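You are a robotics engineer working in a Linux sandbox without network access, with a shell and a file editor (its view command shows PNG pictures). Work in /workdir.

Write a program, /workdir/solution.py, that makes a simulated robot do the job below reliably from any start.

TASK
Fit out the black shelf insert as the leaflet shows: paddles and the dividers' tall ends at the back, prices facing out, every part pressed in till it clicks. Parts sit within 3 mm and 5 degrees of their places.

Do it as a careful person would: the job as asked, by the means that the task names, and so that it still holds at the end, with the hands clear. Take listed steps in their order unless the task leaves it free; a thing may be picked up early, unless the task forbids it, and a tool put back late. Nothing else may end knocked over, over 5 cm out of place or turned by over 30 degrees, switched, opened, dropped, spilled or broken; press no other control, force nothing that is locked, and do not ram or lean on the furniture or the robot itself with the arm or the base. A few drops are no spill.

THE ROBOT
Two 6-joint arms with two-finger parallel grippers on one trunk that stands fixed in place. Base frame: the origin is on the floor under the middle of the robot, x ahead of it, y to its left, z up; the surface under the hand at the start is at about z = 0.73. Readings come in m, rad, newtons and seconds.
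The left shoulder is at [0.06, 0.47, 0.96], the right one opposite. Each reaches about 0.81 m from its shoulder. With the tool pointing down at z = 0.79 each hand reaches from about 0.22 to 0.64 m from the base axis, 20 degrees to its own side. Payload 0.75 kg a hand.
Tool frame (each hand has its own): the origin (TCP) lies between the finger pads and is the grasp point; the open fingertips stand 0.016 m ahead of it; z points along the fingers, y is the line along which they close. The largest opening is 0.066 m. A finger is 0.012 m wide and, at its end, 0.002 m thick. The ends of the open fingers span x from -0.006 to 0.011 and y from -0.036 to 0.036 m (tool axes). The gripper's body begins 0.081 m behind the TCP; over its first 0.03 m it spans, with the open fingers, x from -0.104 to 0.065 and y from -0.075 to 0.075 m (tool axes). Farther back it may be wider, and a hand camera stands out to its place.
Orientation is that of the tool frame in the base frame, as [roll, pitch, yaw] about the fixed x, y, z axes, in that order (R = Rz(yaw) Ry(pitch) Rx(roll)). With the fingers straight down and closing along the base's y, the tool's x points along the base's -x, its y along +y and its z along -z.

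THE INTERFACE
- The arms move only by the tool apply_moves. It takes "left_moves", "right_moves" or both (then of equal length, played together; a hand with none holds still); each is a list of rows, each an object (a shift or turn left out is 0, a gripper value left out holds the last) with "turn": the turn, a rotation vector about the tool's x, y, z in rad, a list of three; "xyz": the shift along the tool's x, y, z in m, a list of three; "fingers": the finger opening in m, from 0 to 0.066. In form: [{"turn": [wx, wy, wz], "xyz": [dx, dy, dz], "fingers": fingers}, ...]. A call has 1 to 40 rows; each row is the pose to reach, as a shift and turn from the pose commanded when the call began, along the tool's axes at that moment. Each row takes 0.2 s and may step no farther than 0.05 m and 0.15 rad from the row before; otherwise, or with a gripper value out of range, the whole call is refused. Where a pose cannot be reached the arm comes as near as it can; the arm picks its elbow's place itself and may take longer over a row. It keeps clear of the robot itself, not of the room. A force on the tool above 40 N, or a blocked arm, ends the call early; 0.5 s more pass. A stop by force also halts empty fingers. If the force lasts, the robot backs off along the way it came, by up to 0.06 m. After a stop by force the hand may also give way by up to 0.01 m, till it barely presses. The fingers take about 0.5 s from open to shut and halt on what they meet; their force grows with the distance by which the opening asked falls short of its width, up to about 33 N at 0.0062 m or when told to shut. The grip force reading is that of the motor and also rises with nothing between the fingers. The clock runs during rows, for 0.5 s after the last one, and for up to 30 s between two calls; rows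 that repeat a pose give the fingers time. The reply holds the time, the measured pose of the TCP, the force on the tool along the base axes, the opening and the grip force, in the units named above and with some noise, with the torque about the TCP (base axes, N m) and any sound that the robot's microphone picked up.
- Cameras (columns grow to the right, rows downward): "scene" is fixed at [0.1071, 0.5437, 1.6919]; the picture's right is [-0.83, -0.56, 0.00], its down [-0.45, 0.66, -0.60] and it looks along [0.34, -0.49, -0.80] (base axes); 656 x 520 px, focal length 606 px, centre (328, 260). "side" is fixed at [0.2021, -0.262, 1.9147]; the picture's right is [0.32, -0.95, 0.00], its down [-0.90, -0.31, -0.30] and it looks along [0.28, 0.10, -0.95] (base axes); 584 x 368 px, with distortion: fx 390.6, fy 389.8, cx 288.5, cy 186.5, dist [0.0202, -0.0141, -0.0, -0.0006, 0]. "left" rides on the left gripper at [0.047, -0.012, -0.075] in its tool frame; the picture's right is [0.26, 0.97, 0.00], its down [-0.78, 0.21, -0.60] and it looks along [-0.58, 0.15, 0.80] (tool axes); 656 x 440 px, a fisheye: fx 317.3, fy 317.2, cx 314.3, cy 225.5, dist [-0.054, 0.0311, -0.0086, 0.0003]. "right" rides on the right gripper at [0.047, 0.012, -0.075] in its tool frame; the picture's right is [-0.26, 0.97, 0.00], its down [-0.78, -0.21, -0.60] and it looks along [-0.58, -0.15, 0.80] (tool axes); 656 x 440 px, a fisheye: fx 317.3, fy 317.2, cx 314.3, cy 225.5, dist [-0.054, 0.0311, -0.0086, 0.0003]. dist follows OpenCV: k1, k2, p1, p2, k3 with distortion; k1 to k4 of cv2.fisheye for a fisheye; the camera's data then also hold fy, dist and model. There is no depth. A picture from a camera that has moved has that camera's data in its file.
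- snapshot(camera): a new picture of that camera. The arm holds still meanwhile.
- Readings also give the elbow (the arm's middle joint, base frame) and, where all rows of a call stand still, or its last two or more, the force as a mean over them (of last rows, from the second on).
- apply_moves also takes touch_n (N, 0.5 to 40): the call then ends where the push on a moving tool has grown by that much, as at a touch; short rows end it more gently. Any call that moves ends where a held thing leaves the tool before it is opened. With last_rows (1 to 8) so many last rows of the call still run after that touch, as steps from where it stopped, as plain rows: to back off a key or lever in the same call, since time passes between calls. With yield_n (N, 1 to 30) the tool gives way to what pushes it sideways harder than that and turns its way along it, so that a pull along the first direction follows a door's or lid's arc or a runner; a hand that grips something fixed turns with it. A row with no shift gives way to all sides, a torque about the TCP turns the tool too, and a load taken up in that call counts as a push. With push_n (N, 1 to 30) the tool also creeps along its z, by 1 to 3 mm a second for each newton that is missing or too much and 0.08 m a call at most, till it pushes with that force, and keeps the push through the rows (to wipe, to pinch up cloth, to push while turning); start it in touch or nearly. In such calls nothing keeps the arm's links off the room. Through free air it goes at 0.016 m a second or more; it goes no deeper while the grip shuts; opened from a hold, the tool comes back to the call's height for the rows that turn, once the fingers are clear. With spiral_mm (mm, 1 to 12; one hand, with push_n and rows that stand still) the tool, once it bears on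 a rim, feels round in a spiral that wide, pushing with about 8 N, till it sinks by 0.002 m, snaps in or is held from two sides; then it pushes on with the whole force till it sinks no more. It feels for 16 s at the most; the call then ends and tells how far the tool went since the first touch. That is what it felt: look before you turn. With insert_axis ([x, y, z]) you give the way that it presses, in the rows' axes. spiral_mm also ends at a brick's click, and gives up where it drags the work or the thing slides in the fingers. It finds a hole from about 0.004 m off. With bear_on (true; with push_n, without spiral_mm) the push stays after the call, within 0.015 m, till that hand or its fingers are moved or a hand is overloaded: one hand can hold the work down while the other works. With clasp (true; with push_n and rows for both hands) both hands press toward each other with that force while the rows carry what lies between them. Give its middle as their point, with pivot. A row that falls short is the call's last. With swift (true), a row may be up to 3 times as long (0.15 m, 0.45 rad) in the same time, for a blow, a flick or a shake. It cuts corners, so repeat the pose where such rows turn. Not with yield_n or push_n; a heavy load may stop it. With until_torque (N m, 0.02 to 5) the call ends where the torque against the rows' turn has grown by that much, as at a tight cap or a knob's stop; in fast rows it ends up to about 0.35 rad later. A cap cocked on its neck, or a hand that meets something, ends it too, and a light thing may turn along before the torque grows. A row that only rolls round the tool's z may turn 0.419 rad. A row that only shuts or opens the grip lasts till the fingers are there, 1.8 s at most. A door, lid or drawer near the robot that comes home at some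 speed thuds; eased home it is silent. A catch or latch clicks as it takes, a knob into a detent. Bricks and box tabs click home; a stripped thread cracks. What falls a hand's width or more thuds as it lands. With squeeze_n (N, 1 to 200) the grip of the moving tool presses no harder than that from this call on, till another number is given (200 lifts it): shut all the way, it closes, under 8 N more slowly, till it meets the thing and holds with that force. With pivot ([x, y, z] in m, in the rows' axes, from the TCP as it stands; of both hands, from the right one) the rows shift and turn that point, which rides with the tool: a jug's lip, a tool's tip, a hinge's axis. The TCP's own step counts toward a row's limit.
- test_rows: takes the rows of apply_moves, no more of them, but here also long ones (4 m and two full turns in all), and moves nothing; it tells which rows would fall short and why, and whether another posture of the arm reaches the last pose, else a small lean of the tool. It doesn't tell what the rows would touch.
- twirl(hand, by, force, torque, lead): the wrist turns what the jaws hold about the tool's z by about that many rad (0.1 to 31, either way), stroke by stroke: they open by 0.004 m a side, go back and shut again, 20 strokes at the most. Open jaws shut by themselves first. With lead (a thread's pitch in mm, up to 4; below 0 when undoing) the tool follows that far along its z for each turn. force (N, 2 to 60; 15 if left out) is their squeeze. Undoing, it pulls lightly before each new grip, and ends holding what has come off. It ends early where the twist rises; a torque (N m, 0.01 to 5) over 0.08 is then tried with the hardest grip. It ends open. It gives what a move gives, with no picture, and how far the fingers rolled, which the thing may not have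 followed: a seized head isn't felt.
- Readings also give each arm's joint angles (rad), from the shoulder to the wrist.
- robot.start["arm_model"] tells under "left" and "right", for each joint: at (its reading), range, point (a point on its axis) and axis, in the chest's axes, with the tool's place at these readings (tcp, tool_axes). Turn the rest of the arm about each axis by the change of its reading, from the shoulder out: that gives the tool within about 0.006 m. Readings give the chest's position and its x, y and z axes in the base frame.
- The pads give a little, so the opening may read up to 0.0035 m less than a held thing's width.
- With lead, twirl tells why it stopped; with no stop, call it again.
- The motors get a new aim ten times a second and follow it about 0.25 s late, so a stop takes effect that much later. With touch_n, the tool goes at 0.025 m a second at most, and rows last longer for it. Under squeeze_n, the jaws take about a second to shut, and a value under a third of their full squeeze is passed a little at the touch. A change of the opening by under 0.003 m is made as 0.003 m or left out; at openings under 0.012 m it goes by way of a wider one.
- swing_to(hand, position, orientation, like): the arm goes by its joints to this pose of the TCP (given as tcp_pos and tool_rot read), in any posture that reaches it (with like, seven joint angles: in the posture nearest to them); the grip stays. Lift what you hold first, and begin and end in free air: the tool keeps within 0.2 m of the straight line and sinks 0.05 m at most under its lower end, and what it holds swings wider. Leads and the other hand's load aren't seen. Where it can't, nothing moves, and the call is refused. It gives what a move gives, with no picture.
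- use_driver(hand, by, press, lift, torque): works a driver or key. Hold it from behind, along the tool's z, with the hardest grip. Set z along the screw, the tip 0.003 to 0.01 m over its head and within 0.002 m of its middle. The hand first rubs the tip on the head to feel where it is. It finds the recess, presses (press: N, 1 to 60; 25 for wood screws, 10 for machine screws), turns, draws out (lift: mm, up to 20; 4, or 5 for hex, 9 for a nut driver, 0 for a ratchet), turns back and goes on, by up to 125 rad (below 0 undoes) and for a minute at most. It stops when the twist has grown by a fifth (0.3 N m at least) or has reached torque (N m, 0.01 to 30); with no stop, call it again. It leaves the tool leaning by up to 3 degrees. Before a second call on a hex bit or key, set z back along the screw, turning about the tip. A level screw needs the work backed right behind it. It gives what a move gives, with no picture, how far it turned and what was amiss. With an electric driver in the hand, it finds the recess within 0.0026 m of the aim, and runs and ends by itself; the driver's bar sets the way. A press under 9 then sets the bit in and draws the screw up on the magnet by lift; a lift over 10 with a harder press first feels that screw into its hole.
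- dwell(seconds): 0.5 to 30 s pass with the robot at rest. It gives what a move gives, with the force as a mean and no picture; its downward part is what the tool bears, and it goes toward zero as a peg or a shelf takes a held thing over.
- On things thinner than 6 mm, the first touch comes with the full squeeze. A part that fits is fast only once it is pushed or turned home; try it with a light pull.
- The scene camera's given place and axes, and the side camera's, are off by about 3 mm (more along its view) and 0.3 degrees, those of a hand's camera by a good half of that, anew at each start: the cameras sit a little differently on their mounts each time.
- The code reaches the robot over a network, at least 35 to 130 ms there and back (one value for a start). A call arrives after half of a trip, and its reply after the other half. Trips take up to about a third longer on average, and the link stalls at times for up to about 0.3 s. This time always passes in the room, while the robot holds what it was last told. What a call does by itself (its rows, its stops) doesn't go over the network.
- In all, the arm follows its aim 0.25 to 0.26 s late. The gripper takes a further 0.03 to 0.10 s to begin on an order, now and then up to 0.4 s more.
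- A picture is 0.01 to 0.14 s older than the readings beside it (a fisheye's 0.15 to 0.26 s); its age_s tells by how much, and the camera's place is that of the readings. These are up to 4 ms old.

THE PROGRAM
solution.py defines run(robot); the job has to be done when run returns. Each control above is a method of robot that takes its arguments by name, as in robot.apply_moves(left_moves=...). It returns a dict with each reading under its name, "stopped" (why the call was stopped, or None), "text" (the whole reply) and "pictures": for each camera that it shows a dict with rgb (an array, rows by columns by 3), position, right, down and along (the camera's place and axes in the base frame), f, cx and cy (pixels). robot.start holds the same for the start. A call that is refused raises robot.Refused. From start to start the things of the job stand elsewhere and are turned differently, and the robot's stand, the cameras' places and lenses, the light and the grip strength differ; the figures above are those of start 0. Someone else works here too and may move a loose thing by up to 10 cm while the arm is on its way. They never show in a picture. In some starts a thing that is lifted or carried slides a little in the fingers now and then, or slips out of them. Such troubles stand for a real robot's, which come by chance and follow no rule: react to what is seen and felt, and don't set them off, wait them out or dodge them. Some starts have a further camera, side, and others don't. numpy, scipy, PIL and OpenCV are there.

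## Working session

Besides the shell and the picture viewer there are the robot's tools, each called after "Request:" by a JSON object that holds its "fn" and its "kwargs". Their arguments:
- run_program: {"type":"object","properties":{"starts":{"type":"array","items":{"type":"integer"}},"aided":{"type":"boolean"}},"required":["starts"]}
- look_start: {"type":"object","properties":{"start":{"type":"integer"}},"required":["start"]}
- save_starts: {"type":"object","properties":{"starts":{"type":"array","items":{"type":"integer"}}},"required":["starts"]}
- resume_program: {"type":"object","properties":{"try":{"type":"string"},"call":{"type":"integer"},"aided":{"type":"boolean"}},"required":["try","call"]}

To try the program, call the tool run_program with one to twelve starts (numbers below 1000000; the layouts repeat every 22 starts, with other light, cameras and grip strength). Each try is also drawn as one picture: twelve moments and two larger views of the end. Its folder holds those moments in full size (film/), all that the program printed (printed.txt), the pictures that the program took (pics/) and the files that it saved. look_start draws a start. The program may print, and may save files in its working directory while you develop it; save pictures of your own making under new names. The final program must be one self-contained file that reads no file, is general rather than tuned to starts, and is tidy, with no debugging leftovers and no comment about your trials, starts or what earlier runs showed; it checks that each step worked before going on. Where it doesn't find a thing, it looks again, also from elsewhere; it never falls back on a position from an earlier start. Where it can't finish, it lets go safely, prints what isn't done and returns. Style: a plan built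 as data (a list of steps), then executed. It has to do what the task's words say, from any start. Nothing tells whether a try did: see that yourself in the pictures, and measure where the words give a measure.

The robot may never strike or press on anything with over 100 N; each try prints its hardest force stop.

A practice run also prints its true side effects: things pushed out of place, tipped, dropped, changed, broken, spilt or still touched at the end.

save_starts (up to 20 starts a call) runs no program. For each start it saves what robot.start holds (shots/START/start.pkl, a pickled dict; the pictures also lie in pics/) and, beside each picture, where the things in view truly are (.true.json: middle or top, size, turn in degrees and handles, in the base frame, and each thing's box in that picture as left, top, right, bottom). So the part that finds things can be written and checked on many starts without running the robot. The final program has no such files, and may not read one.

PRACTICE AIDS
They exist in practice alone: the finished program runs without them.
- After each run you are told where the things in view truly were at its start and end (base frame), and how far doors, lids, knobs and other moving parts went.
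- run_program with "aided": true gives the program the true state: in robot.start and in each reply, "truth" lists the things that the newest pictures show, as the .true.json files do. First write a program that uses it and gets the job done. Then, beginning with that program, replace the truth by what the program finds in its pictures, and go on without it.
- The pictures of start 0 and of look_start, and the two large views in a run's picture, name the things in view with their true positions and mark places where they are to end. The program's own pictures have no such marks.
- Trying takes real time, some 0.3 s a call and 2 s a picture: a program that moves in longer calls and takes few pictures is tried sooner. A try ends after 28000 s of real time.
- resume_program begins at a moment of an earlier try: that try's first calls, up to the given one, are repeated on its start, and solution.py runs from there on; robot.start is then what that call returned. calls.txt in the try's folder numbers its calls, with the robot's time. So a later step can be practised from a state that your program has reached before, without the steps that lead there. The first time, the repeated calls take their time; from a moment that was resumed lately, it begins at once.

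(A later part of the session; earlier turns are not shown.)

```bash
cd /workdir/dev; cat src/a_core.py src/b_shapes.py src/c_arm.py
```

```text
"""Fits out the shelf insert with tracks, dividers, front stops and lane tags, as the leaflet shows.

The arms calibrate themselves on the insert, the parts are found by matching their edges in the
hand cameras' pictures, and a planner chooses the grips and regrips that bring each to its seat.
Lengths are in m and angles in rad, except in the shape tables, which are in mm.
"""
import contextlib
import copy
import functools
import itertools
from collections import namedtuple

import cv2
import numpy as np
from scipy.linalg import block_diag
from scipy.optimize import least_squares
from scipy.sparse.csgraph import dijkstra
from scipy.spatial import ConvexHull
from scipy.spatial.transform import Rotation

MM = 0.001
DEG = np.pi / 180
X, Y, Z = range(3)
UP = np.array([0.0, 0.0, 1.0])


class Setback(Exception):
    """A step did not work as planned; it may be tried again after a new look."""


class Lost(Setback):
    """A part is not where it was thought to be."""

    def __init__(self, part):
        super().__init__(f'the {part.kind} is not where it was')
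        self.part = part


def trace(*what):
    pass


# ---------------------------------------------------------------- poses
# All of these also take stacks of poses.

def rot(axis, angle):
    angle = np.asarray(angle, float)
    i, j = (axis + 1) % 3, (axis + 2) % 3
    out = np.zeros(angle.shape + (3, 3))
    out[..., axis, axis] = 1
    out[..., i, i] = out[..., j, j] = np.cos(angle)
    out[..., j, i] = np.sin(angle)
    out[..., i, j] = -np.sin(angle)
    return out


def pose(rotation=np.eye(3), position=(0, 0, 0)):
    rotation, position = np.asarray(rotation, float), np.asarray(position, float)
    out = np.zeros(np.broadcast_shapes(rotation.shape[:-2], position.shape[:-1]) + (4, 4))
    out[..., :3, :3], out[..., :3, 3], out[..., 3, 3] = rotation, position, 1
    return out


def shift(position):
    return pose(position=position)


def inverse(frame):
    back = np.swapaxes(frame[..., :3, :3], -1, -2)
    return pose(back, -(back @ frame[..., :3, 3:])[..., 0])


def moved(frame, points):
    points = np.asarray(points, float)
    origin = frame[..., :3, 3] if points.ndim == 1 else frame[..., None, :3, 3]
    return points @ np.swapaxes(frame[..., :3, :3], -1, -2) + origin


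def from_twist(twist):
    """The pose for a rotation vector followed by a shift."""
    twist = np.asarray(twist, float)
    return pose(Rotation.from_rotvec(twist[..., :3]).as_matrix(), twist[..., 3:])


def to_twist(frame):
    return np.concatenate([Rotation.from_matrix(frame[..., :3, :3]).as_rotvec(), frame[..., :3, 3]], -1)


def length(vectors):
    return np.linalg.norm(vectors, axis=-1)


def unit(vectors):
    return vectors / (length(vectors)[..., None] + 1e-12)


def apart(first, second):
    """The distance and the angle between two poses."""
    twist = to_twist(inverse(first) @ second)
    return length(twist[..., 3:]), length(twist[..., :3])


# ---------------------------------------------------------------- kinematics
# Joints: waist, shoulder, elbow, forearm roll, wrist bend, tool roll. The wrist is only ever bent
# one way, so that each pose has one posture and no path crosses the wrist's singularity.

UPPER_ARM, FOREARM, HAND_LENGTH, ELBOW_SET = 0.30594, 0.3, 0.1997, 0.1974
JOINT_LOW = np.array([-1.9, -1.2, 0.52, -2.9, 0.2, -2.9])
JOINT_HIGH = np.array([1.9, 1.19, 2.9, 2.9, 2.08, 2.9])


def links(q):
    """Frames of upper arm, forearm and tool, seen from the shoulder; z runs along each."""
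    q = np.asarray(q, float)
    waist = rot(Z, q[..., 0])
    upper = waist @ rot(Y, q[..., 1] + ELBOW_SET)
    fore = waist @ rot(Y, q[..., 1] + q[..., 2]) @ rot(Z, q[..., 3])
    tool = fore @ rot(Y, q[..., 4]) @ rot(Z, q[..., 5])
    elbow = UPPER_ARM * upper[..., Z]
    return pose(upper), pose(fore, elbow), pose(tool, elbow + FOREARM * fore[..., Z] + HAND_LENGTH * tool[..., Z])


def posture(tool):
    """The joint angles for a tool pose seen from the shoulder; NaN where it is out of reach."""
    wrist = tool[..., :3, 3] - HAND_LENGTH * tool[..., :3, Z]
    with np.errstate(invalid='ignore'):
        bend = np.arccos(((wrist ** 2).sum(-1) - UPPER_ARM ** 2 - FOREARM ** 2) / (2 * UPPER_ARM * FOREARM))
    waist = np.arctan2(wrist[..., Y], wrist[..., X])
    lean = (np.arctan2(length(wrist[..., :2]), wrist[..., Z])
            - np.arctan2(FOREARM * np.sin(bend), UPPER_ARM + FOREARM * np.cos(bend)))
    rest = rot(Y, -lean - bend) @ rot(Z, -waist) @ tool[..., :3, :3]
    return np.stack([waist, lean - ELBOW_SET, bend + ELBOW_SET, np.arctan2(rest[..., 1, 2], rest[..., 0, 2]),
                     np.arccos(np.clip(rest[..., 2, 2], -1, 1)), np.arctan2(rest[..., 2, 1], -rest[..., 2, 0])], -1)


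def joint_room(q):
    """How far the nearest joint is from the end of its usable range; negative beyond it."""
    return np.nan_to_num(np.minimum(q - JOINT_LOW, JOINT_HIGH - q).min(-1), nan=-1.0)


def joint_lines(q):
    """The direction of each joint's axis and a point on it."""
    upper, fore, tool = links(q)
    wrist = moved(fore, [0, 0, FOREARM])
    axes = [UP, upper[:3, Y], upper[:3, Y], fore[:3, Z], fore[:3, Y], tool[:3, Z]]
    return np.array(axes), np.array([np.zeros(3), np.zeros(3), fore[:3, 3], wrist, wrist, wrist])


def joint_torques(q, point, force):
    axes, points = joint_lines(q)
    return (axes * np.cross(point - points, force)).sum(1)


def weight_torques(q):
    upper, fore, tool = links(q)
    masses = [(0.8, moved(upper, [0, 0, 0.214]), 2), (0.73, moved(fore, [0, 0, 0.189]), 4),
              (0.71, moved(tool, [-0.02, 0, -0.104]), 6)]
    return sum(joint_torques(q, centre, -9.81 * mass * UP) * (np.arange(6) < carriers)
               for mass, centre, carriers in masses)
# ---------------------------------------------------------------- shapes

def box(xs, ys, zs):
    return np.array(list(itertools.product(xs, ys, zs)), float)


def prism(axis, ends, outline):
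    return np.array([np.insert(np.array(corner, float), axis, end) for end in ends for corner in outline])


class Shape:
    """A union of convex solids, each given by its corners in mm; shades tell paints apart."""

    def __init__(self, solids, shades=None, step=3):
        self.solids = [np.asarray(solid, float) * MM for solid in solids]
        self.shades = np.zeros(len(solids)) if shades is None else np.array(shades)
        faces = [np.unique(ConvexHull(solid).equations.round(7) + 0.0, axis=0) for solid in self.solids]
        most = max(map(len, faces))
        self.planes = np.array([face[np.minimum(np.arange(most), len(face) - 1)] for face in faces])
        self.corners = np.vstack(self.solids)
        self.low, self.high = self.corners.min(0), self.corners.max(0)
        self.middle = (self.low + self.high) / 2
        points, tangents = [], []
        for solid, face in zip(self.solids, faces):
            touching = np.abs(solid @ face[:, :3].T + face[:, 3]) < 1e-6
            for i, j in itertools.combinations(range(len(solid)), 2):
                if (touching[i] & touching[j]).sum() >= 2:
                    count = max(1, round(length(solid[j] - solid[i]) / (step * MM)))
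                    points += list(solid[i] + np.outer((np.arange(count) + 0.5) / count, solid[j] - solid[i]))
                    tangents += [unit(solid[j] - solid[i])] * count
        outside = self.distance(np.array(points)) > -1e-5
        self.points, self.tangents = np.array(points)[outside], np.array(tangents)[outside]

    def distance(self, points, limit=1.0):
        """A lower bound of the points' distance from the shape; it is close where below the limit."""
        flat = np.ascontiguousarray(points.reshape(-1, 3).T)
        out = np.maximum(self.low[:, None] - flat, flat - self.high[:, None]).max(0)
        near = np.nonzero(out < limit)[0]
        for some in np.array_split(near, len(near) // 2000 + 1):
            out[some] = np.maximum(out[some], (self.planes[..., :3] @ flat[:, some] + self.planes[..., 3:]).max(1).min(0))
        return out.reshape(points.shape[:-1])

    def cast(self, eye, rays):
        """Where rays first meet the shape: the range, the face's normal and its shade."""
        height = self.planes[..., :3] @ eye + self.planes[..., 3]
        slope = self.planes[..., :3] @ rays.T
        crossing = -height[..., None] / np.where(slope == 0, 1e-12, slope)
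        entries = np.where(slope < 0, crossing, -np.inf)
        enter, leave = entries.max(1), np.where(slope >= 0, crossing, np.inf).min(1)
        enter = np.where((enter < leave) & (enter > 0), enter, 9.0)
        each, solid = np.arange(len(rays)), enter.argmin(0)
        return enter[solid, each], self.planes[solid, entries[solid, :, each].argmax(1), :3], self.shades[solid]

    def skin(self, step):
        """Points all over the surface, about this many mm apart."""
        points = [self.corners]
        for solid in self.solids:
            for a, b, c in solid[ConvexHull(solid).simplices]:
                count = int(max(length(b - a), length(c - a), length(c - b)) / (0.5 * step * MM)) + 1
                i, j = np.triu_indices(count + 1)
                points.append(a + np.outer(i, b - a) / count + np.outer(j - i, c - a) / count)
        points = np.vstack(points)
        points = points[self.distance(points) > -1e-5]
        return points[np.unique(np.floor(points / (step * MM)), axis=0, return_index=True)[1]]

    def resting(self, down):
        """The pose, with its middle over the origin, in which it lies on the side that is nearest to down."""
        faces = ConvexHull(self.corners).equations
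        face = faces[(faces[:, :3] @ down).argmax()]
        turn = Rotation.align_vectors([-UP], [face[:3]])[0].as_matrix()
        return pose(turn, np.r_[-(turn @ self.middle)[:2], -face[3]])


class Thing:
    """Something in the room. Its x points to its back, y to its left and z up from its underside."""

    def __init__(self, kind, frame, shape=None):
        self.kind, self.frame, self.shape = kind, frame, shape or SHAPES[kind]
        self.colour, self.seated = None, False

    @property
    def middle(self):
        return moved(self.frame, self.shape.middle)

    def distance(self, points, limit=1.0):
        return self.shape.distance(moved(inverse(self.frame), points), limit)

    def cast(self, eye, rays):
        return self.shape.cast(moved(inverse(self.frame), eye), rays @ self.frame[:3, :3])


LANES = (70, 0, -70)
DIVIDER_LINES = (105, 35, -35, -105)
STOP_ROW, TAG_ROW = -90.5, -121
INSERT_HEIGHT = 22
RACK_SLOTS, RACK_FLOOR = (88, 0, -88), 8
LEAFLET_LEAN = 30 * DEG
LEAFLET_LANES, LEAFLET_TAG_ROW = (-95, -127, -159), 25


def insert_shape():
    def ridge(middle, width, eaves, top, flat):
        return [(middle + side * half / 2, z) for side in (-1, 1) for half, z in ((width, 0), (width, eaves), (flat, top))]

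    def wall(inner, side, width, flat):
        return [(inner, 0), (inner, 4), (inner + side * (width - flat), 7), (inner + side * width, 7), (inner + side * width, 0)]

    ribs = []
    for side in (-1, 1):
        ribs.append(prism(Y, (-125, 125), ridge(side * 78.5, 6, 5, 8, 2.3)))
        ribs.append(prism(X, (53, 77.5), ridge(side * 117.5, 4, 4.4, 7, 1.7)))
        ribs.append(ribs[-1] * [-1, 1, 1])
        for lane in LANES:
            ribs.append(prism(X, (53, 77.5), ridge(lane + side * 22.5, 4, 4.4, 7, 1.7)))
            ribs.append(ribs[-1] * [-1, 1, 1])
            ribs.append(prism(X, (-99.5, -78.5), wall(lane + side * 20.5, side, 4, 2.3)))
            ribs.append(prism(X, (-128, -114), wall(lane + side * 29.5, side, 3, 1.5)))
            ribs.append(prism(Y, (lane - 29.5, lane + 29.5), wall(TAG_ROW + side * 4, side, 3, 1.5)))
    ribs += [prism(Y, (lane - 24.5, lane + 24.5), wall(-99.5, -1, 4, 2.3)) for lane in LANES]
    return Shape([box((-128.4, 80.5), (-125, 125), (-INSERT_HEIGHT, 0))] + ribs, [0.4] + [1.2] * len(ribs), step=5)


def leaflet_shape():
    def paint(layer, outline):
        return prism(X, (-0.05 * layer, 1), outline)

    def patch(layer, ys, zs):
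        return paint(layer, list(itertools.product(ys, zs)))

    solids = [box((0, 3), (-210, 210), (0, 305)), patch(1, (-185, -70), (21, 117)),
              paint(1, [(193, 206), (168, 237), (107, 217), (105, 205), (132, 183)])]
    solids += [patch(2, (lane - 20.5, lane - 11.5), (46, 115)) for lane in LEAFLET_LANES + (-63,)]
    return Shape([solid @ rot(Y, LEAFLET_LEAN).T for solid in solids], [0, 1, 1] + [0] * 4, step=8)


GUSSET = [(46, 1), (68.4, 1), (68.4, 26), (48, 45), (46, 45)]
SHAPES = {
    'insert': insert_shape(),
    'brackets': Shape([box((x - 12, x + 12), (-148, 148), (-INSERT_HEIGHT, -17)) for x in (-90, 50)]),
    'leaflet': leaflet_shape(),
    'rack': Shape([box((-22, 22), (-125, 125), (0, RACK_FLOOR))]
                  + [box((-8, 8), (slot - 33.5, slot + 33.5), (1, 18)) for slot in RACK_SLOTS], step=5),
    'track': Shape([box((-75, 75), (-20, 20), (0, 6)), box((41.5, 46.7), (-19, 19), (1, 57.4)),
                    prism(Y, (8, 10.6), GUSSET), prism(Y, (-10.6, -8), GUSSET)]),
    'divider': Shape([box((-75, 75), (-10, 10), (0, 4)),
                      prism(Y, (-2, 2), [(-75, 1), (75, 1), (75, 60), (-30, 60), (-75, 30)])]),
    'stop': Shape([box((-8.5, 8.5), (-20, 20), (0, 9)), box((-1.75, 1.75), (-29, 29), (8.4, 51.6))], step=2),
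    'tag': Shape([box((-3.5, 3.5), (-29, 29), (0, 38))], step=2),
}

# The hand, in the tool's frame. A finger's sections are z, x from and to, and y from and to, counted from its pad.
FINGER_SECTIONS = [(16, -3.5, 10, 0, 2.5), (-20, -17, 17, 2, 19.5), (-42, -26, 25, 4, 26), (-55, -27, 28, 4, 27),
                   (-74, -22, 22, 4, 27)]
FINGER = np.vstack([box(section[1:3], section[3:], section[:1]) for section in FINGER_SECTIONS])
FINGERTIP, PAD = np.array([[3.2, 0, 16], [3.2, 0, 10]]) * MM
PALM = [np.vstack([box((-22, 18), (-76, 76), (-110, -72)), box((-35, 28), (-30, 30), (-110, -72))]),
        box((-115, -58), (-24, 24), (-142, -88)), box((-60, -25), (-15, 15), (-140, -105)),
        box((25, 65), (-24, 24), (-96, -71)), box((-30, 30), (-30, 30), (-205, -110))]
LINKS = [Shape([box((-45, 30), (-35, 35), (0, 330))]), Shape([box((-32, 32), (-36, 36), (-20, 255))])]
FINGER_SKIN = Shape([FINGER]).skin(4)
FINGER_SKIN = np.vstack([FINGER_SKIN[FINGER_SKIN[:, Z] > -0.02], [p for p in Shape([FINGER]).skin(8) if p[Z] < -0.018]])
PALM_SKIN = Shape(PALM).skin(14)
LINK_SKINS = [link.skin(35) for link in LINKS]
HAND_MARGINS = np.r_[np.tile(np.interp(FINGER_SKIN[:, Z], [-0.05, 0.005], [4, 0.7]), 2), np.full(len(PALM_SKIN), 7)] * MM


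def hand_skin(gap):
    finger = FINGER_SKIN + [0, gap / 2, 0]
    return np.vstack([finger, finger * [1, -1, 1], PALM_SKIN])


@functools.lru_cache(None)
def hand_shape(gap_mm):
    finger = FINGER + [0, gap_mm / 2, 0]
    return Shape([finger, finger * [1, -1, 1]] + PALM, step=50)
# ---------------------------------------------------------------- arm control

SHOULDER = np.array([0.06, 0.47, 0.96])
OPEN = 0.066
STIFFNESS = np.array([60.0, 265.0, 400.0, 78.0, 110.0, 15.0])
RUN_IN = np.array([5, 8, 14, 20, 20, 20]) * 1e-3
FAST = 0.21

Held = namedtuple('Held', 'part grip place')  # the grip as planned, and the part's true place in the tool's frame


class Lag:
    """How far a joint rests from its aim, by sag and friction; it is learnt while the arm moves."""

    START = np.array([[0, 0, -2.5, 0], [0, 3.5, -7, -1.8], [0, 2.5, -5, -0.6],
                      [0, 13, -2.5, 0], [0, 8, -4, 0], [0, 0, -2, 0]]) * 1e-3
    DOUBT = np.array([[1, 0, 2, 0], [3, 1, 4, 0.8], [2, 1, 3, 1], [1, 5, 2, 2], [1, 8, 2, 2], [1, 10, 2, 2]]) * 1e-3
    SCATTER = 2e-3

    def __init__(self):
        self.weights = self.START.copy()
        self.spread = np.array([np.diag(doubt ** 2) for doubt in self.DOUBT])

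    @staticmethod
    def terms(q, way):
        load = weight_torques(q)
        return np.stack([np.ones(6), load, way, way * np.abs(load)], 1)

    def __call__(self, q, way):
        return (self.weights * self.terms(q, way)).sum(1)

    def learn(self, q, way, seen, joints):
        terms, miss = self.terms(q, way), seen - self(q, way)
        for j in np.nonzero(joints)[0]:
            reach = self.spread[j] @ terms[j]
            gain = reach / (terms[j] @ reach + self.SCATTER ** 2 + miss[j] ** 2 / 4)
            self.weights[j] += gain * miss[j]
            self.spread[j] -= np.outer(gain, reach)


class Arm:
    """One arm. Its postures q are true joint angles: the readings plus the calibrated offsets."""

    def __init__(self, robot, name):
        self.robot, self.name = robot, name
        self.side = 1 if name == 'left' else -1
        self.shoulder = shift(SHOULDER * [1, self.side, 1])
        self.base, self.offset = self.shoulder, np.zeros(6)
        self.camera = self.given_camera = None
        self.lag = Lag()
        self.held = None
        self.clicks = 0
        self.take(robot.start)
        self.aim, self.astray = self.reading.copy(), False

    def take(self, reply):
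        rotation = Rotation.from_euler('xyz', reply[self.name + '_tool_rot']).as_matrix()
        self.read_tool = pose(rotation, reply[self.name + '_tcp_pos'])
        self.reading = posture(inverse(self.shoulder) @ self.read_tool)
        self.gap = reply[self.name + '_finger_gap']
        self.force = np.array(reply[self.name + '_ft_force'])
        self.clicks += any(sound in str(reply.get('heard')) for sound in ('snap', 'click'))
        if self.held:
            self.held.part.frame = self.tool() @ self.held.place

    @property
    def q(self):
        return self.reading + self.offset

    def tool(self, q=None):
        return self.base @ links(self.q if q is None else q)[2]

    def solve(self, tool):
        return posture(inverse(self.base) @ tool)

    def skin(self, q, gap=None):
        """Points on the hand, then on the two links, in these postures."""
        upper, fore, tool = (self.base @ frame for frame in links(q))
        return np.concatenate([moved(tool, hand_skin(self.gap if gap is None else gap)),
                               moved(upper, LINK_SKINS[0]), moved(fore, LINK_SKINS[1])], -2)

    def load(self):
        """Points on the held part, in the tool's frame."""
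        return self.held and moved(self.held.place, self.held.part.shape.points[::2])

    def bodies(self, q=None, gap=None):
        frames = [self.base @ frame for frame in links(self.q if q is None else q)]
        shapes = LINKS + [hand_shape(round((self.gap if gap is None else gap) / MM))]
        return [Thing('arm', frame, shape) for frame, shape in zip(frames, shapes)]

    def aim_for(self, q, way=np.zeros(6)):
        """The aim that brings the joints to q when they turn this way; with no way, that rests them there."""
        return q - self.offset - self.lag(q, way)

    def rows(self, aims, speeds):
        """Cuts a line through joint aims into rows, within what a row may step."""
        aims, speeds = np.array([self.aim] + list(aims)), np.array(speeds)
        tools = links(np.linspace(aims[:-1], aims[1:], 9))[2]
        distance, angle = (8 * step.reshape(8, -1).max(0)
                           for step in apart(tools[:-1].reshape(-1, 4, 4), tools[1:].reshape(-1, 4, 4)))
        angle = np.maximum(angle, np.abs(np.diff(aims, axis=0)).max(1))
        times = np.cumsum(np.r_[0, np.maximum(distance / (0.2 * speeds), angle / np.minimum(1.2 * speeds, 0.13)) + 1e-9])
        ticks = np.linspace(0, times[-1], int(times[-1]) + 2)[1:]
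        return [np.array([np.interp(tick, times, joint) for joint in aims.T]) for tick in ticks]

    def play(self, rows, fingers=None):
        while rows:
            twists = to_twist(inverse(links(self.aim)[2]) @ links(np.array(rows[:40]))[2])
            count = int(np.cumprod(length(twists[:, :3]) < 2.8).sum())
            moves = [{'turn': twist[:3].tolist(), 'xyz': twist[3:].tolist()} for twist in twists[:count]]
            if fingers is not None:
                moves[0]['fingers'] = float(fingers)
            reply = self.robot.apply_moves(**{self.name + '_moves': moves})
            self.take(reply)
            if reply['stopped']:
                self.aim, self.astray = self.aim_for(self.q), True
                raise Setback(f'the {self.name} arm was stopped: {reply["stopped"]}')
            self.aim, rows = rows[count - 1], rows[count:]

    def go(self, path, speed, fingers=None, free=True):
        """Follows a path of postures and rests at its end. Speed is one number or one for each leg."""
        here, aims, speeds, run = self.q, [], [], np.zeros(6)
        for q, pace in zip(path, np.broadcast_to(speed, len(path))):
            way = np.sign(q - here)
            aims += [self.aim_for(here, way), self.aim_for(q, way)]
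            speeds += [FAST, pace]
            run, here = run * (np.sign(run) == way) + q - here, q
        rows = self.rows(aims, speeds)
        rest = self.aim_for(here)
        self.play(rows + [rows[-1]] * 3 + [(rows[-1] + rest) / 2, rest], fingers)
        if free:
            self.lag.learn(here, way, self.reading - rows[-1], np.abs(run) > RUN_IN)

    def line(self, tool, start=None):
        """The postures along a straight move of the tool."""
        start = self.tool() if start is None else start
        twist = to_twist(inverse(start) @ tool)
        shares = np.linspace(0, 1, int(length(twist[3:]) / 0.012 + length(twist[:3]) / 0.1) + 2)[1:]
        return self.solve(start @ from_twist(np.outer(shares, twist)))

    def slide(self, tool, speed=0.05, fingers=None, free=True):
        path = self.line(tool)
        if joint_room(path).min() < -0.12:
            raise Setback(f'the {self.name} arm cannot reach that')
        self.go(path, speed, fingers, free)

    def swing(self, q):
        """Goes to a posture by the joints, which also makes the aim known again after a stop."""
        self.aim, self.astray = self.aim_for(q), False
        tool = self.shoulder @ links(self.aim)[2]
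        like = np.insert(self.aim * np.where([1, 0, 0, 1, 0, 1], -self.side, 1), 2, 0)
        self.take(self.robot.swing_to(hand=self.name, position=tool[:3, 3].tolist(), like=like.tolist(),
                                      orientation=Rotation.from_matrix(tool[:3, :3]).as_euler('xyz').tolist()))

    def grip(self, opening):
        self.play([self.aim] * 2, opening)

    def relax(self):
        """Stops pressing on whatever it touches."""
        self.play(self.rows([self.aim_for(self.q)], [0.1]))

    def press(self, force):
        """Pushes straight down at the fingertips with about this force."""
        q = self.q
        torques = joint_torques(q, moved(links(q)[2], PAD), -force * UP)
        pushed = self.aim_for(q, np.sign(torques) * [0, 1, 1, 0, 0, 0]) + torques / STIFFNESS
        self.play(self.rows([pushed], [0.025]) + [pushed] * 2)
```

```bash
cd /workdir/dev; cat src/d_vision.py src/e_find.py
```

```text
# ---------------------------------------------------------------- seeing

IMAGE_CIRCLE = 1.0
EDGE_WEIGHT = 0.25  # per square pixel; the points along one edge err together
ARM_DOT_SIZES = np.r_[np.tile(np.where(FINGER_SKIN[:, Z] > -0.02, 3.2, 6), 2), np.full(len(PALM_SKIN), 12),
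                      np.full(sum(map(len, LINK_SKINS)), 30)] * MM
CAMERA_DOUBT = np.array([0.003] * 3 + [0.0006] * 3)
FIXED_CAMERA_DOUBT = np.array([0.006] * 3 + [0.004] * 3)
UNCALIBRATED_DOUBT = np.array([0.06] * 3 + [0.015] * 3)

Edges = namedtuple('Edges', 'points pixels normals contrast')


def sample(image, pixels, how=cv2.INTER_LINEAR):
    """The image's values at these pixels; zero outside it."""
    flat = np.clip(pixels, -9, 9999).reshape(-1, 2).astype(np.float32)
    rows = np.resize(flat, (len(flat) // 1000 + 1, 1000, 2))
    values = cv2.remap(image, rows, None, how).reshape((-1,) + image.shape[2:])
    return values[:len(flat)].reshape(pixels.shape[:-1] + image.shape[2:])


def edge_field(image):
    """The edges' directions as doubled angles, each with a strength that levels off at one."""
    gx, gy = (np.atleast_3d(cv2.Sobel(image, cv2.CV_32F, *order)) / 8 for order in ((1, 0), (0, 1)))
    xx, yy, xy = (gx * gx).mean(2), (gy * gy).mean(2), (gx * gy).mean(2)
    return np.dstack([xx - yy, 2 * xy]) / (xx + yy + 2.0 ** 2)[..., None]


class View:
    """A picture with its camera's pose, how sure that pose is, and where the arms stand in the way."""

    def __init__(self, picture, frame, doubt, arms, owner=None):
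        self.rgb, self.frame = picture['rgb'], frame
        self.certainty = np.diag(doubt ** -2.0)
        self.focal = np.array([picture['f'], picture.get('fy', picture['f'])])
        self.centre = np.array([picture['cx'], picture['cy']])
        self.fisheye = picture.get('model') == 'fisheye'
        self.bend = picture.get('dist', np.zeros(5))
        self.image = cv2.GaussianBlur(16 * np.sqrt(self.rgb.astype(np.float32)), (0, 0), 0.7)
        self.fields = {}
        self.sight = self.sight_past(arms, owner)

    def placed(self, frame):
        """The same lens and fingers with the camera at another pose."""
        view = copy.copy(self)
        view.frame = frame
        return view

    def sight_past(self, arms, owner):
        """For each pixel, how far one sees before an arm is in the way."""
        sight = np.full(self.rgb.shape[:2], 5, np.float32)
        fingers = 2 * len(FINGER_SKIN)
        dots = [np.c_[arm.skin(arm.q), ARM_DOT_SIZES][len(HAND_MARGINS) * (arm is owner):] for arm in arms]
        for *point, size in sorted(np.vstack(dots), key=lambda dot: -length(dot[:3] - self.frame[:3, 3])):
            local = (point - self.frame[:3, 3]) @ self.frame[:3, :3]
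            if local[Z] > 0.45 * length(local):
                cv2.circle(sight, self.lens(local).round().astype(int), round(self.focal[0] * size / length(local)),
                           float(length(local)), -1)
        if owner:
            for finger in np.split(moved(inverse(self.frame), owner.skin(owner.q)[:fingers]), 2):
                outline = cv2.convexHull(self.lens(finger[finger[:, Z] > 0.012]).round().astype(np.int32))
                cv2.fillConvexPoly(sight, outline, 0)
                cv2.polylines(sight, [outline], True, 0, 12)
            rows, columns = np.indices(sight.shape)
            sight[np.hypot(columns - self.centre[0], rows - self.centre[1]) > IMAGE_CIRCLE * self.focal[0]] = 0
        sight[:5] = sight[-5:] = sight[:, :5] = sight[:, -5:] = 0
        return sight

    def lens(self, local):
        k = self.bend
        if self.fisheye:
            radius = np.hypot(local[..., X], local[..., Y]) + 1e-12
            angle = np.minimum(np.arctan2(radius, local[..., Z]), 1.5)
            square = angle * angle
            scale = angle * (1 + square * (k[0] + square * (k[1] + square * (k[2] + square * k[3])))) / radius
            return local[..., :2] * scale[..., None] * self.focal + self.centre
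        flat = np.clip(local[..., :2] / np.maximum(local[..., Z:], 1e-3), -1.3, 1.3)
        square = (flat * flat).sum(-1, keepdims=True)
        scale = 1 + square * (k[0] + square * (k[1] + square * k[4])) + 2 * (flat * [k[3], k[2]]).sum(-1, keepdims=True)
        return (flat * scale + square * [k[3], k[2]]) * self.focal + self.centre

    def project(self, points):
        return self.lens(moved(inverse(self.frame), points))

    def shows(self, points, others=()):
        eye = self.frame[:3, 3]
        ranges = length(points - eye)
        shown = sample(self.sight, self.project(points), cv2.INTER_NEAREST) > ranges + 0.002
        return shown & unhidden(eye, points, others)

    def field(self, blur):
        if blur not in self.fields:
            self.fields[blur] = cv2.GaussianBlur(edge_field(self.image) * (self.sight > 0)[..., None], (0, 0), blur)
        return self.fields[blur]

    def edges(self, thing, others=(), most=500):
        """The points of the thing's edges that this view shows, and which way the brightness rises across them."""
        shape = thing.shape
        picked = np.nonzero(self.shows(moved(thing.frame, shape.points), [o for o in others if o is not thing]))[0]
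        picked = picked[np.random.default_rng(0).permutation(len(picked))[:2 * most]]
        points, tangents = shape.points[picked], shape.tangents[picked]
        eye = moved(inverse(thing.frame), self.frame[:3, 3])
        rays = unit(points - eye)
        across = np.cross(rays, tangents)
        (range_a, normal_a, shade_a), (range_b, normal_b, shade_b) = (
            shape.cast(eye, rays + side * 1.5e-4 * unit(across)) for side in (-1, 1))
        visible = np.abs(np.minimum(range_a, range_b) - length(points - eye)) < 0.0012
        smooth = (np.abs(range_a - range_b) < 0.002) & ((normal_a * normal_b).sum(1) > 0.99) & (shade_a == shade_b)
        keep = np.nonzero(visible & ~smooth & (length(across) > 0.3))[0][:most]
        pixels, ahead, beside = (self.project(moved(thing.frame, (points + 1e-4 * step)[keep]))
                                 for step in (0, tangents, unit(across)))
        normals = unit(ahead - pixels)[:, ::-1] * [-1, 1]
        normals *= np.sign((normals * (beside - pixels)).sum(1))[:, None]
        contrast = np.where(range_b > 8, 2, shade_b * normal_b[:, Z]) - np.where(range_a > 8, 2, shade_a * normal_a[:, Z])
        return Edges(points[keep], pixels, normals, contrast[keep] * (thing.kind == 'insert'))

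    def nearest_edges(self, edges, reach):
        """How many pixels off each point the picture's edge lies, and how clear that edge is."""
        steps = np.arange(-reach - 1, reach + 1.01, 0.5)
        line = edges.pixels[:, None] + steps[:, None] * edges.normals[:, None]
        along = 1.5 * edges.normals[:, None, ::-1] * [1, -1]
        profile = sum(sample(self.image, line + side * along) for side in (-1, 0, 1)) / 3
        slope = profile[:, 2:] - profile[:, :-2]
        strength = np.sqrt((slope * slope).mean(2)) * (edges.contrast[:, None] * slope.sum(2) >= 0)
        before, here, after = strength[:, :-2], strength[:, 1:-1], strength[:, 2:]
        merit = ((here >= before) & (here > after) & (here > 1.5)) * np.sqrt(np.minimum(here, 20))
        merit = merit * np.exp(-0.5 * (steps[2:-2] / (0.6 * reach)) ** 2)
        best = np.arange(len(merit)), merit.argmax(1)
        before, here, after = before[best], here[best], after[best]
        offsets = steps[2:-2][best[1]] + 0.25 * (before - after) / np.minimum(before - 2 * here + after, -1e-6)
        return offsets * (merit[best] > 0), (merit[best] > 0) * np.minimum(here / 5, 1)

    def pixel_rates(self, points, normals):
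        """How the points move across their edges with a turn and shift in the camera's frame."""
        local = moved(inverse(self.frame), points)
        pixels = self.lens(local)
        rates = np.stack([((self.lens(local + 1e-5 * axis) - pixels) * normals).sum(1) / 1e-5 for axis in np.eye(3)], 1)
        return np.hstack([np.cross(local, rates), rates])


def picture_frame(picture):
    axes = np.array([picture['right'], picture['down'], picture['along']]).T
    return pose(Rotation.from_matrix(axes).as_matrix(), picture['position'])


def unhidden(eye, points, things):
    clear, ranges = np.ones(len(points), bool), length(points - eye)
    rays = unit(points - eye)
    for thing in things:
        passing = clear & (length(np.cross(rays, thing.middle - eye)) < length(thing.shape.high - thing.shape.middle))
        if passing.any():
            clear[passing] = thing.cast(eye, rays[passing])[0] > ranges[passing] - 0.001
    return clear


def carry(frame):
    """The matrix that takes a turn and shift given in this frame into the frame it stands in."""
    turn = frame[:3, :3]
    return np.block([[turn, np.zeros((3, 3))], [np.cross(frame[:3, 3], turn.T).T, turn]])


def search(thing, views, others, changes, blur, count=1):
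    """The best of these changes of the thing's pose, as poses that are not alike; edges may be off by the blur."""
    frames, scores = changes @ thing.frame, np.zeros(len(changes))
    for view in views:
        edges = view.edges(thing, others, most=int(np.clip(9e5 / len(frames), 60, 200)))
        nx, ny = edges.normals.T
        pixels = np.clip(round(2 * blur * view.focal[0] / length(thing.middle - view.frame[:3, 3])) / 2, 1, 4)
        found = sample(view.field(pixels), view.lens(moved(inverse(view.frame) @ frames, edges.points)))
        scores += pixels * (found * np.stack([nx * nx - ny * ny, 2 * nx * ny], 1)).sum((1, 2))
    corners, best = moved(frames, box(*zip(thing.shape.low, thing.shape.high))), []
    for _ in range(count):
        best.append(scores.argmax())
        scores[length(corners - corners[best[-1]]).max(1) < 0.005] = -np.inf
    return list(frames[best])


def changes_about(frame, **ranges):
    """A grid of changes of pose in this frame's axes; each range is a half width and a step."""
    axes = [np.arange(-round(half / step), round(half / step) + 1) * step
            for half, step in (ranges.get(name, (0, 1)) for name in ('roll', 'pitch', 'yaw', 'x', 'y', 'z'))]
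    return frame @ from_twist(np.stack(np.meshgrid(*axes), -1).reshape(-1, 6)) @ inverse(frame)


def align(thing, views, others, frame, doubt, expected=None, reaches=(5, 5, 3, 3, 2, 2)):
    """Fits the thing's edges to the pictures, and lets each camera give a little as well.

    The pose is held to the expected one by the doubt, a turn and shift in the given frame.
    Returns the cameras' fitted poses and how much the pictures tell about each.
    """
    expected = thing.frame if expected is None else expected
    state = np.zeros((len(views) + 1, 6))
    state[0] = to_twist(inverse(frame) @ thing.frame @ inverse(expected) @ frame)
    cameras = [view.frame for view in views]
    prior = block_diag(np.diag(np.asarray(doubt) ** -2.0), *[view.certainty for view in views])
    for reach in reaches:
        rates, offsets, weights = [], [], []
        for i, view in enumerate(views):
            view.frame = cameras[i] @ from_twist(state[i + 1])
            edges = view.edges(thing, others)
            offset, clearness = view.nearest_edges(edges, reach)
            rate = np.zeros((len(offset),) + state.shape)
            rate[:, i + 1] = -view.pixel_rates(moved(thing.frame, edges.points), edges.normals)
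            rate[:, 0] = -rate[:, i + 1] @ carry(inverse(view.frame) @ frame)
            view.frame = cameras[i]
            rates.append(rate.reshape(len(offset), state.size))
            offsets.append(offset)
            weights.append(clearness * EDGE_WEIGHT)
        rates, offsets, weights = np.vstack(rates), np.concatenate(offsets), np.concatenate(weights)
        step = np.zeros(state.size)
        for _ in range(4):
            weighted = rates.T * (weights / (1 + ((offsets - rates @ step) / (0.3 * reach)) ** 2))
            step = np.linalg.solve(weighted @ rates + prior, weighted @ offsets - prior @ state.ravel())
        state += step.reshape(state.shape)
        thing.frame = frame @ from_twist(state[0]) @ inverse(frame) @ expected
    told = (weighted @ rates).reshape(state.shape * 2)
    return [(camera @ from_twist(state[i + 1]), told[i + 1, :, i + 1]) for i, camera in enumerate(cameras)]


def agreement(thing, views, others):
    """The share of the thing's visible edge points that the pictures bear out, and their number."""
    found, count = 0.0, 0
    for view in views:
        edges = view.edges(thing, others)
        nx, ny = edges.normals.T
        offsets, clearness = view.nearest_edges(edges, 3)
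        field = sample(view.field(0.8), edges.pixels + offsets[:, None] * edges.normals)
        along = (unit(field) * np.stack([nx * nx - ny * ny, 2 * nx * ny], 1)).sum(1) > 0.7
        found += (np.sqrt(clearness) * along * np.clip(2.2 - np.abs(offsets), 0, 1)).sum()
        count += len(offsets)
    return found / (count + 10), count


def pin(view, insert, others):
    """Corrects the view's pose by the insert, as far as it shows."""
    if len(view.edges(insert, others).points) > 40:
        (view.frame, told), = align(Thing('insert', insert.frame), [view], [o for o in others if o is not insert],
                                    insert.frame, [1e-6] * 6, reaches=(4, 3, 2, 2))
        view.certainty = view.certainty + told
# ---------------------------------------------------------------- finding things in pictures

DOWNS = {'track': [(0, 0, -1), (0, 1, 0.1), (0, -1, 0.1), (-0.4, 0, 1)], 'divider': [(0, 0, -1), (0, 1, 0.3), (0, -1, 0.3)],
         'stop': [(0, 0, -1), (1, 0, 0.3), (-1, 0, 0.3)], 'tag': [(0, 0, -1), (1, 0, 0), (-1, 0, 0)], 'rack': [(0, 0, -1)]}
RESTS = {kind: [SHAPES[kind].resting(down) for down in downs] for kind, downs in DOWNS.items()}
PROPPED = {kind: [pose(rot(axis, turn * DEG), half * UP) @ shift(-SHAPES[kind].middle) for turn in (-90, 90)]
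           for kind, axis, half in (('divider', X, 0.01), ('stop', Y, 0.0085))}  # with the plate's edge on something low
COLOURS = ('pale', 'dark', 'red', 'brown', 'yellow', 'green', 'blue')
PAINTS = {'track': ['blue'], 'divider': ['pale'], 'stop': ['pale'], 'tag': ['red', 'yellow', 'green'], 'rack': ['brown']}
LYING_DOUBT = [0.035, 0.035, 0.3, 0.02, 0.02, 0.002]
CELL, LEVEL = 0.003, 0.004


def balanced(view, points):
    """The view's red, green and blue at these points, as shares of its white."""
    bright = view.rgb[view.sight > 1][::7].astype(np.float32)
    white = np.median(bright[bright.min(1) >= np.percentile(bright.min(1), 70)], 0)
    return (sample(view.rgb, view.project(points)) / white).astype(np.float32)


def colours(view, points):
    """The index in COLOURS of what the view shows at these points."""
    rgb = balanced(view, points)
    hue, saturation, value = cv2.cvtColor(rgb.reshape(-1, 1, 3), cv2.COLOR_RGB2HSV).reshape(-1, 3).T
    tint = np.array([2, 3, 4, 5, 6, 2])[np.digitize(hue, [15, 39, 75, 175, 290])]
    plain = (saturation < 0.3) | (saturation * value < 0.08)
    return np.where(plain, value < 0.42, tint).reshape(points.shape[:-1])


def colour_shares(views, points, others=()):
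    seen = np.concatenate([colours(view, points)[view.shows(points, others)] for view in views])
    return dict(zip(COLOURS, np.bincount(seen, minlength=len(COLOURS)) / max(len(seen), 1)))


def best_views(thing, views, others, count):
    """The views that show most of the thing, and largest."""
    points = moved(thing.frame, thing.shape.points[::len(thing.shape.points) // 40])
    others = [other for other in others if other is not thing]
    worth = np.array([view.shows(points, others).mean() ** 2 * view.focal[0] / length(thing.middle - view.frame[:3, 3])
                      for view in views])
    return [views[i] for i in np.argsort(-worth)[:count] if worth[i] > 0.15 * worth.max()]


def level_at(thing):
    """A level frame at the thing's middle."""
    return shift(thing.middle)


def settled(part, table):
    """The part's frame, laid exactly on the table if it very nearly rests there."""
    for rest in RESTS[part.kind]:
        turn = part.frame[:3, :3] @ rest[:3, :3].T
        frame = pose(rot(Z, np.arctan2(turn[Y, X], turn[X, X])), np.r_[part.middle[:2], table]) @ rest
        if turn[Z, Z] > np.cos(3 * DEG) and abs(moved(frame, part.shape.middle)[Z] - part.middle[Z]) < 0.004:
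            return frame
    return part.frame


class Sweep:
    """The edges and colours that the views agree on, level by level above a patch of the table."""

    def __init__(self, views, low, high, table):
        counts = np.ceil((np.asarray(high) - low) / CELL).astype(int)
        self.corner = np.r_[low, table]
        cells = np.dstack(list(np.indices(counts) + 0.5) + [np.zeros(counts)]) * CELL + self.corner
        self.cells, self.edges = cells, np.zeros((16, 2, *counts), np.float32)
        self.paints = np.zeros((len(COLOURS), *counts), np.float32)
        weights = np.full((16, 1, *counts), 0.6, np.float32)
        for view in views:
            grey = cv2.GaussianBlur(view.image.min(2), (0, 0), 0.5)
            for level in range(16):
                points = cells + level * LEVEL * UP
                pixels, ranges = view.project(points).astype(np.float32), length(points - view.frame[:3, 3])
                weight = (sample(view.sight, pixels, cv2.INTER_NEAREST) > ranges) / (1 + (ranges / view.focal[0] / 0.0013) ** 2)
                weight = cv2.erode(np.float32(weight), None)
                field = edge_field(cv2.remap(grey, cv2.resize(pixels, None, fx=2, fy=2), None, cv2.INTER_LINEAR))
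                self.edges[level] += np.moveaxis(cv2.resize(field, counts[::-1], interpolation=cv2.INTER_AREA), 2, 0) * weight
                weights[level] += weight
                if level == 2:
                    self.paints += (colours(view, points) == np.arange(len(COLOURS))[:, None, None]) * weight
        self.edges /= weights
        self.paints /= weights[2]

    def guesses(self, kind, rest, allowed, count):
        """The likeliest poses of a thing that rests this way, with its middle over an allowed cell."""
        shape, pad = SHAPES[kind], 46
        points, tangents = moved(rest, shape.points), shape.tangents @ rest[:3, :3].T
        skyward = [shape.cast(moved(inverse(rest), eye), unit(points - eye) @ rest[:3, :3])[0] > length(points - eye) - 0.001
                   for eye in np.array([[0.2, 0.1, 0.4], [-0.1, 0.2, 0.4], [-0.2, -0.1, 0.4], [0.1, -0.2, 0.4]])]
        weights = np.mean(skyward, 0) * (np.abs(tangents[:, Z]) < 0.6)
        picked = np.nonzero(weights > 0.3)[0]
        picked = picked[np.linspace(0, len(picked) - 1, 70).astype(int)]
        points, tangents, weights = points[picked], tangents[picked], weights[picked] / weights[picked].sum()
        levels = np.clip(np.round(points[:, Z] / LEVEL).astype(int), 0, 15)
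        edges = np.pad(self.edges, [(0, 0), (0, 0), (pad, pad), (pad, pad)])
        rows, columns = allowed.shape
        yaws = np.arange(0, 360, 4 if length(shape.high - shape.low) > 0.1 else 8) * DEG
        scores = np.zeros((len(yaws), rows, columns), np.float32)
        for yaw, score in zip(yaws, scores):
            starts = np.round((points @ rot(Z, yaw).T)[:, :2] / CELL).astype(int) + pad
            angles = 2 * (yaw + np.arctan2(tangents[:, Y], tangents[:, X]))
            for (i, j), level, angle, weight in zip(starts, levels, angles, weights):
                patch = edges[level, :, i:i + rows, j:j + columns]
                score += float(weight * np.cos(angle)) * patch[0] - float(weight * np.sin(angle)) * patch[1]
        scores *= allowed
        found = []
        for _ in range(count):
            k, i, j = np.unravel_index(scores.argmax(), scores.shape)
            if scores[k, i, j] < 0.06:
                break
            found.append((scores[k, i, j], pose(rot(Z, yaws[k]), self.cells[i, j]) @ rest))
            scores[np.cos(yaws - yaws[k]) > 0.7, max(i - 7, 0):i + 8, max(j - 7, 0):j + 8] = 0
        return found


def overlap(first, second):
    """Whether two things would stand in each other."""
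    return any(a.distance(moved(b.frame, b.shape.points), 0.0).min() < -0.0013
               and (a.distance(moved(b.frame, b.shape.points), 0.0015) < 0.0015).sum() > 12
               for a, b in ((first, second), (second, first)))


def painted_right(thing, views, others):
    """Whether the thing has its kind's colour in the pictures; a tag's colour is noted."""
    inside = thing.shape.points[::4]
    inside = inside + 0.003 * unit(thing.shape.middle - inside)
    shares = colour_shares(views, moved(thing.frame, inside), [other for other in others if other is not thing])
    colour = max(PAINTS[thing.kind], key=shares.get)
    if thing.kind == 'tag':
        thing.colour = colour
    return shares[colour] > (0.8 if colour == 'pale' else 0.3)


def detect(kind, count, sweep, views, known):
    """Up to so many things of this kind among the known ones."""
    paint = sum(sweep.paints[COLOURS.index(colour)] for colour in PAINTS[kind])
    allowed = paint > 0.3 if 'pale' in PAINTS[kind] else cv2.dilate(np.uint8(paint > 0.3), np.ones((15, 15))) > 0
    for thing in known:
        allowed &= thing.distance(sweep.cells + 0.01 * UP, 0.01) > 0.005
    rests = RESTS[kind] + PROPPED.get(kind, [])
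    rests = rests[:2] + rests[3:4] if kind in ('stop', 'tag') else rests
    guesses = [guess for rest in rests for guess in sweep.guesses(kind, rest, allowed, 4 * count + 4)]
    candidates = []
    for score, frame in sorted(guesses, key=lambda guess: -guess[0])[:10 * count + 14]:
        thing = Thing(kind, frame)
        near = best_views(thing, views, known, 4)
        if near and not any(overlap(thing, other) for other in known):
            changes = changes_about(level_at(thing), yaw=(6 * DEG, 2 * DEG), x=(0.006, 0.002), y=(0.006, 0.002))
            thing.frame, = search(thing, near, known, changes, 0.001)
            align(thing, near, known, level_at(thing), LYING_DOUBT, reaches=(3, 3, 2, 2))
            share, seen = agreement(thing, near, known)
            thing.share=(round(float(score),2),round(float(share),2),seen)
            if seen > 60 and painted_right(thing, near, known):
                candidates.append((share + score, share, thing))
    found = []
    for _, share, thing in sorted(candidates, key=lambda candidate: -candidate[0]):
        if share > 0.4 and len(found) < count and not any(overlap(thing, other) for other in found + known):
            found.append(thing)
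    print(kind,[c[2].share[:2]+(c[2] in found,) for c in sorted(candidates, key=lambda candidate: -candidate[0])[:12]])
    return found


def still_there(thing, views, others):
    """Whether the views bear a known thing out, or do not show it; its pose is corrected by them."""
    near = best_views(thing, views, others, 4)
    if not near or agreement(thing, near, others)[1] < 60:
        return True
    align(thing, near, others, level_at(thing), LYING_DOUBT, reaches=(3, 3, 2, 2))
    return agreement(thing, near, others)[0] > 0.4


def racked_tags(rack, views, known):
    """The tags that stand in the rack's slots."""
    found = []
    for slot in RACK_SLOTS:
        tag = Thing('tag', rack.frame @ shift(np.array([0, slot, RACK_FLOOR]) * MM))
        near = best_views(tag, views, known, 4)
        if near:
            align(tag, near, known, tag.frame, [0.02, 0.05, 0.05, 0.002, 0.002, 0.002], reaches=(4, 3, 2, 2))
            if agreement(tag, near, known)[0] > 0.35 and painted_right(tag, near, known):
                found.append(tag)
    return found


def face_label(tag, views, others):
    """Turns the tag's frame round if its price label shows on the side that is taken for its back."""
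    plain = []
    for side in (-1, 1):
        face = np.array([(3.6 * side, y, z) for y in range(-18, 19, 3) for z in range(15, 27, 2)]) * MM
        facing = [view for view in views if unit(moved(inverse(tag.frame), view.frame[:3, 3]))[X] * side > 0.3]
        shares = colour_shares(facing, moved(tag.frame, face), others) if facing else {}
        plain.append(shares[tag.colour] if sum(shares.values()) else 0.6)
    if plain[0] > plain[1]:
        tag.frame = tag.frame @ pose(rot(Z, np.pi))


def find_leaflet(views, insert, table):
    """The leaflet, which stands behind the insert and faces the robot; None if the views do not show it."""
    leaflet = Thing('leaflet', pose(position=[0.14, 0, table - insert.frame[Z, 3]]))
    leaflet.frame = insert.frame @ leaflet.frame
    near = best_views(leaflet, views, [insert], 4)
    changes = changes_about(leaflet.frame, yaw=(20 * DEG, 4 * DEG), x=(0.06, 0.006), y=(0.2, 0.006))
    leaflet.frame, = search(leaflet, near, [insert], changes, 0.003)
    near = best_views(leaflet, views, [insert], 5)
    changes = changes_about(leaflet.frame, yaw=(5 * DEG, DEG), x=(0.012, 0.002), y=(0.012, 0.002))
    leaflet.frame, = search(leaflet, near, [insert], changes, 0.0012)
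    align(leaflet, near, [insert], leaflet.frame, [0.005, 0.02, 0.1, 0.02, 0.02, 0.003])
    print('leaflet',agreement(leaflet, near, [insert]),to_twist(leaflet.frame))
    return leaflet if agreement(leaflet, near, [insert])[0] > 0.35 else None


def read_tag_order(leaflet, views, others):
    """The tags' colours from the left lane to the right, as the leaflet's view from above has them; None if unclear."""
    redness = []
    for lane in LEAFLET_LANES:
        bar = np.array([(-0.5, lane + y, LEAFLET_TAG_ROW + z) for y in range(-9, 10, 3) for z in np.arange(-3, 3.1)])
        points = moved(leaflet.frame, bar @ rot(Y, LEAFLET_LEAN).T * MM)
        seen = np.vstack([balanced(view, points)[view.shows(points, others)] for view in views])
        if len(seen) < len(points):
            return None
        red, green, blue = seen[np.ptp(seen, axis=1) >= np.percentile(np.ptp(seen, axis=1), 70)].mean(0)
        redness.append(np.arctan2(red - green, (red + green) / 2 - blue))
    print('redness', np.round(redness, 2))
    if np.diff(np.sort(redness)).min() < 0.3:
        return None
    return [PAINTS['tag'][rank] for rank in np.argsort(np.argsort(redness)[::-1])]
```

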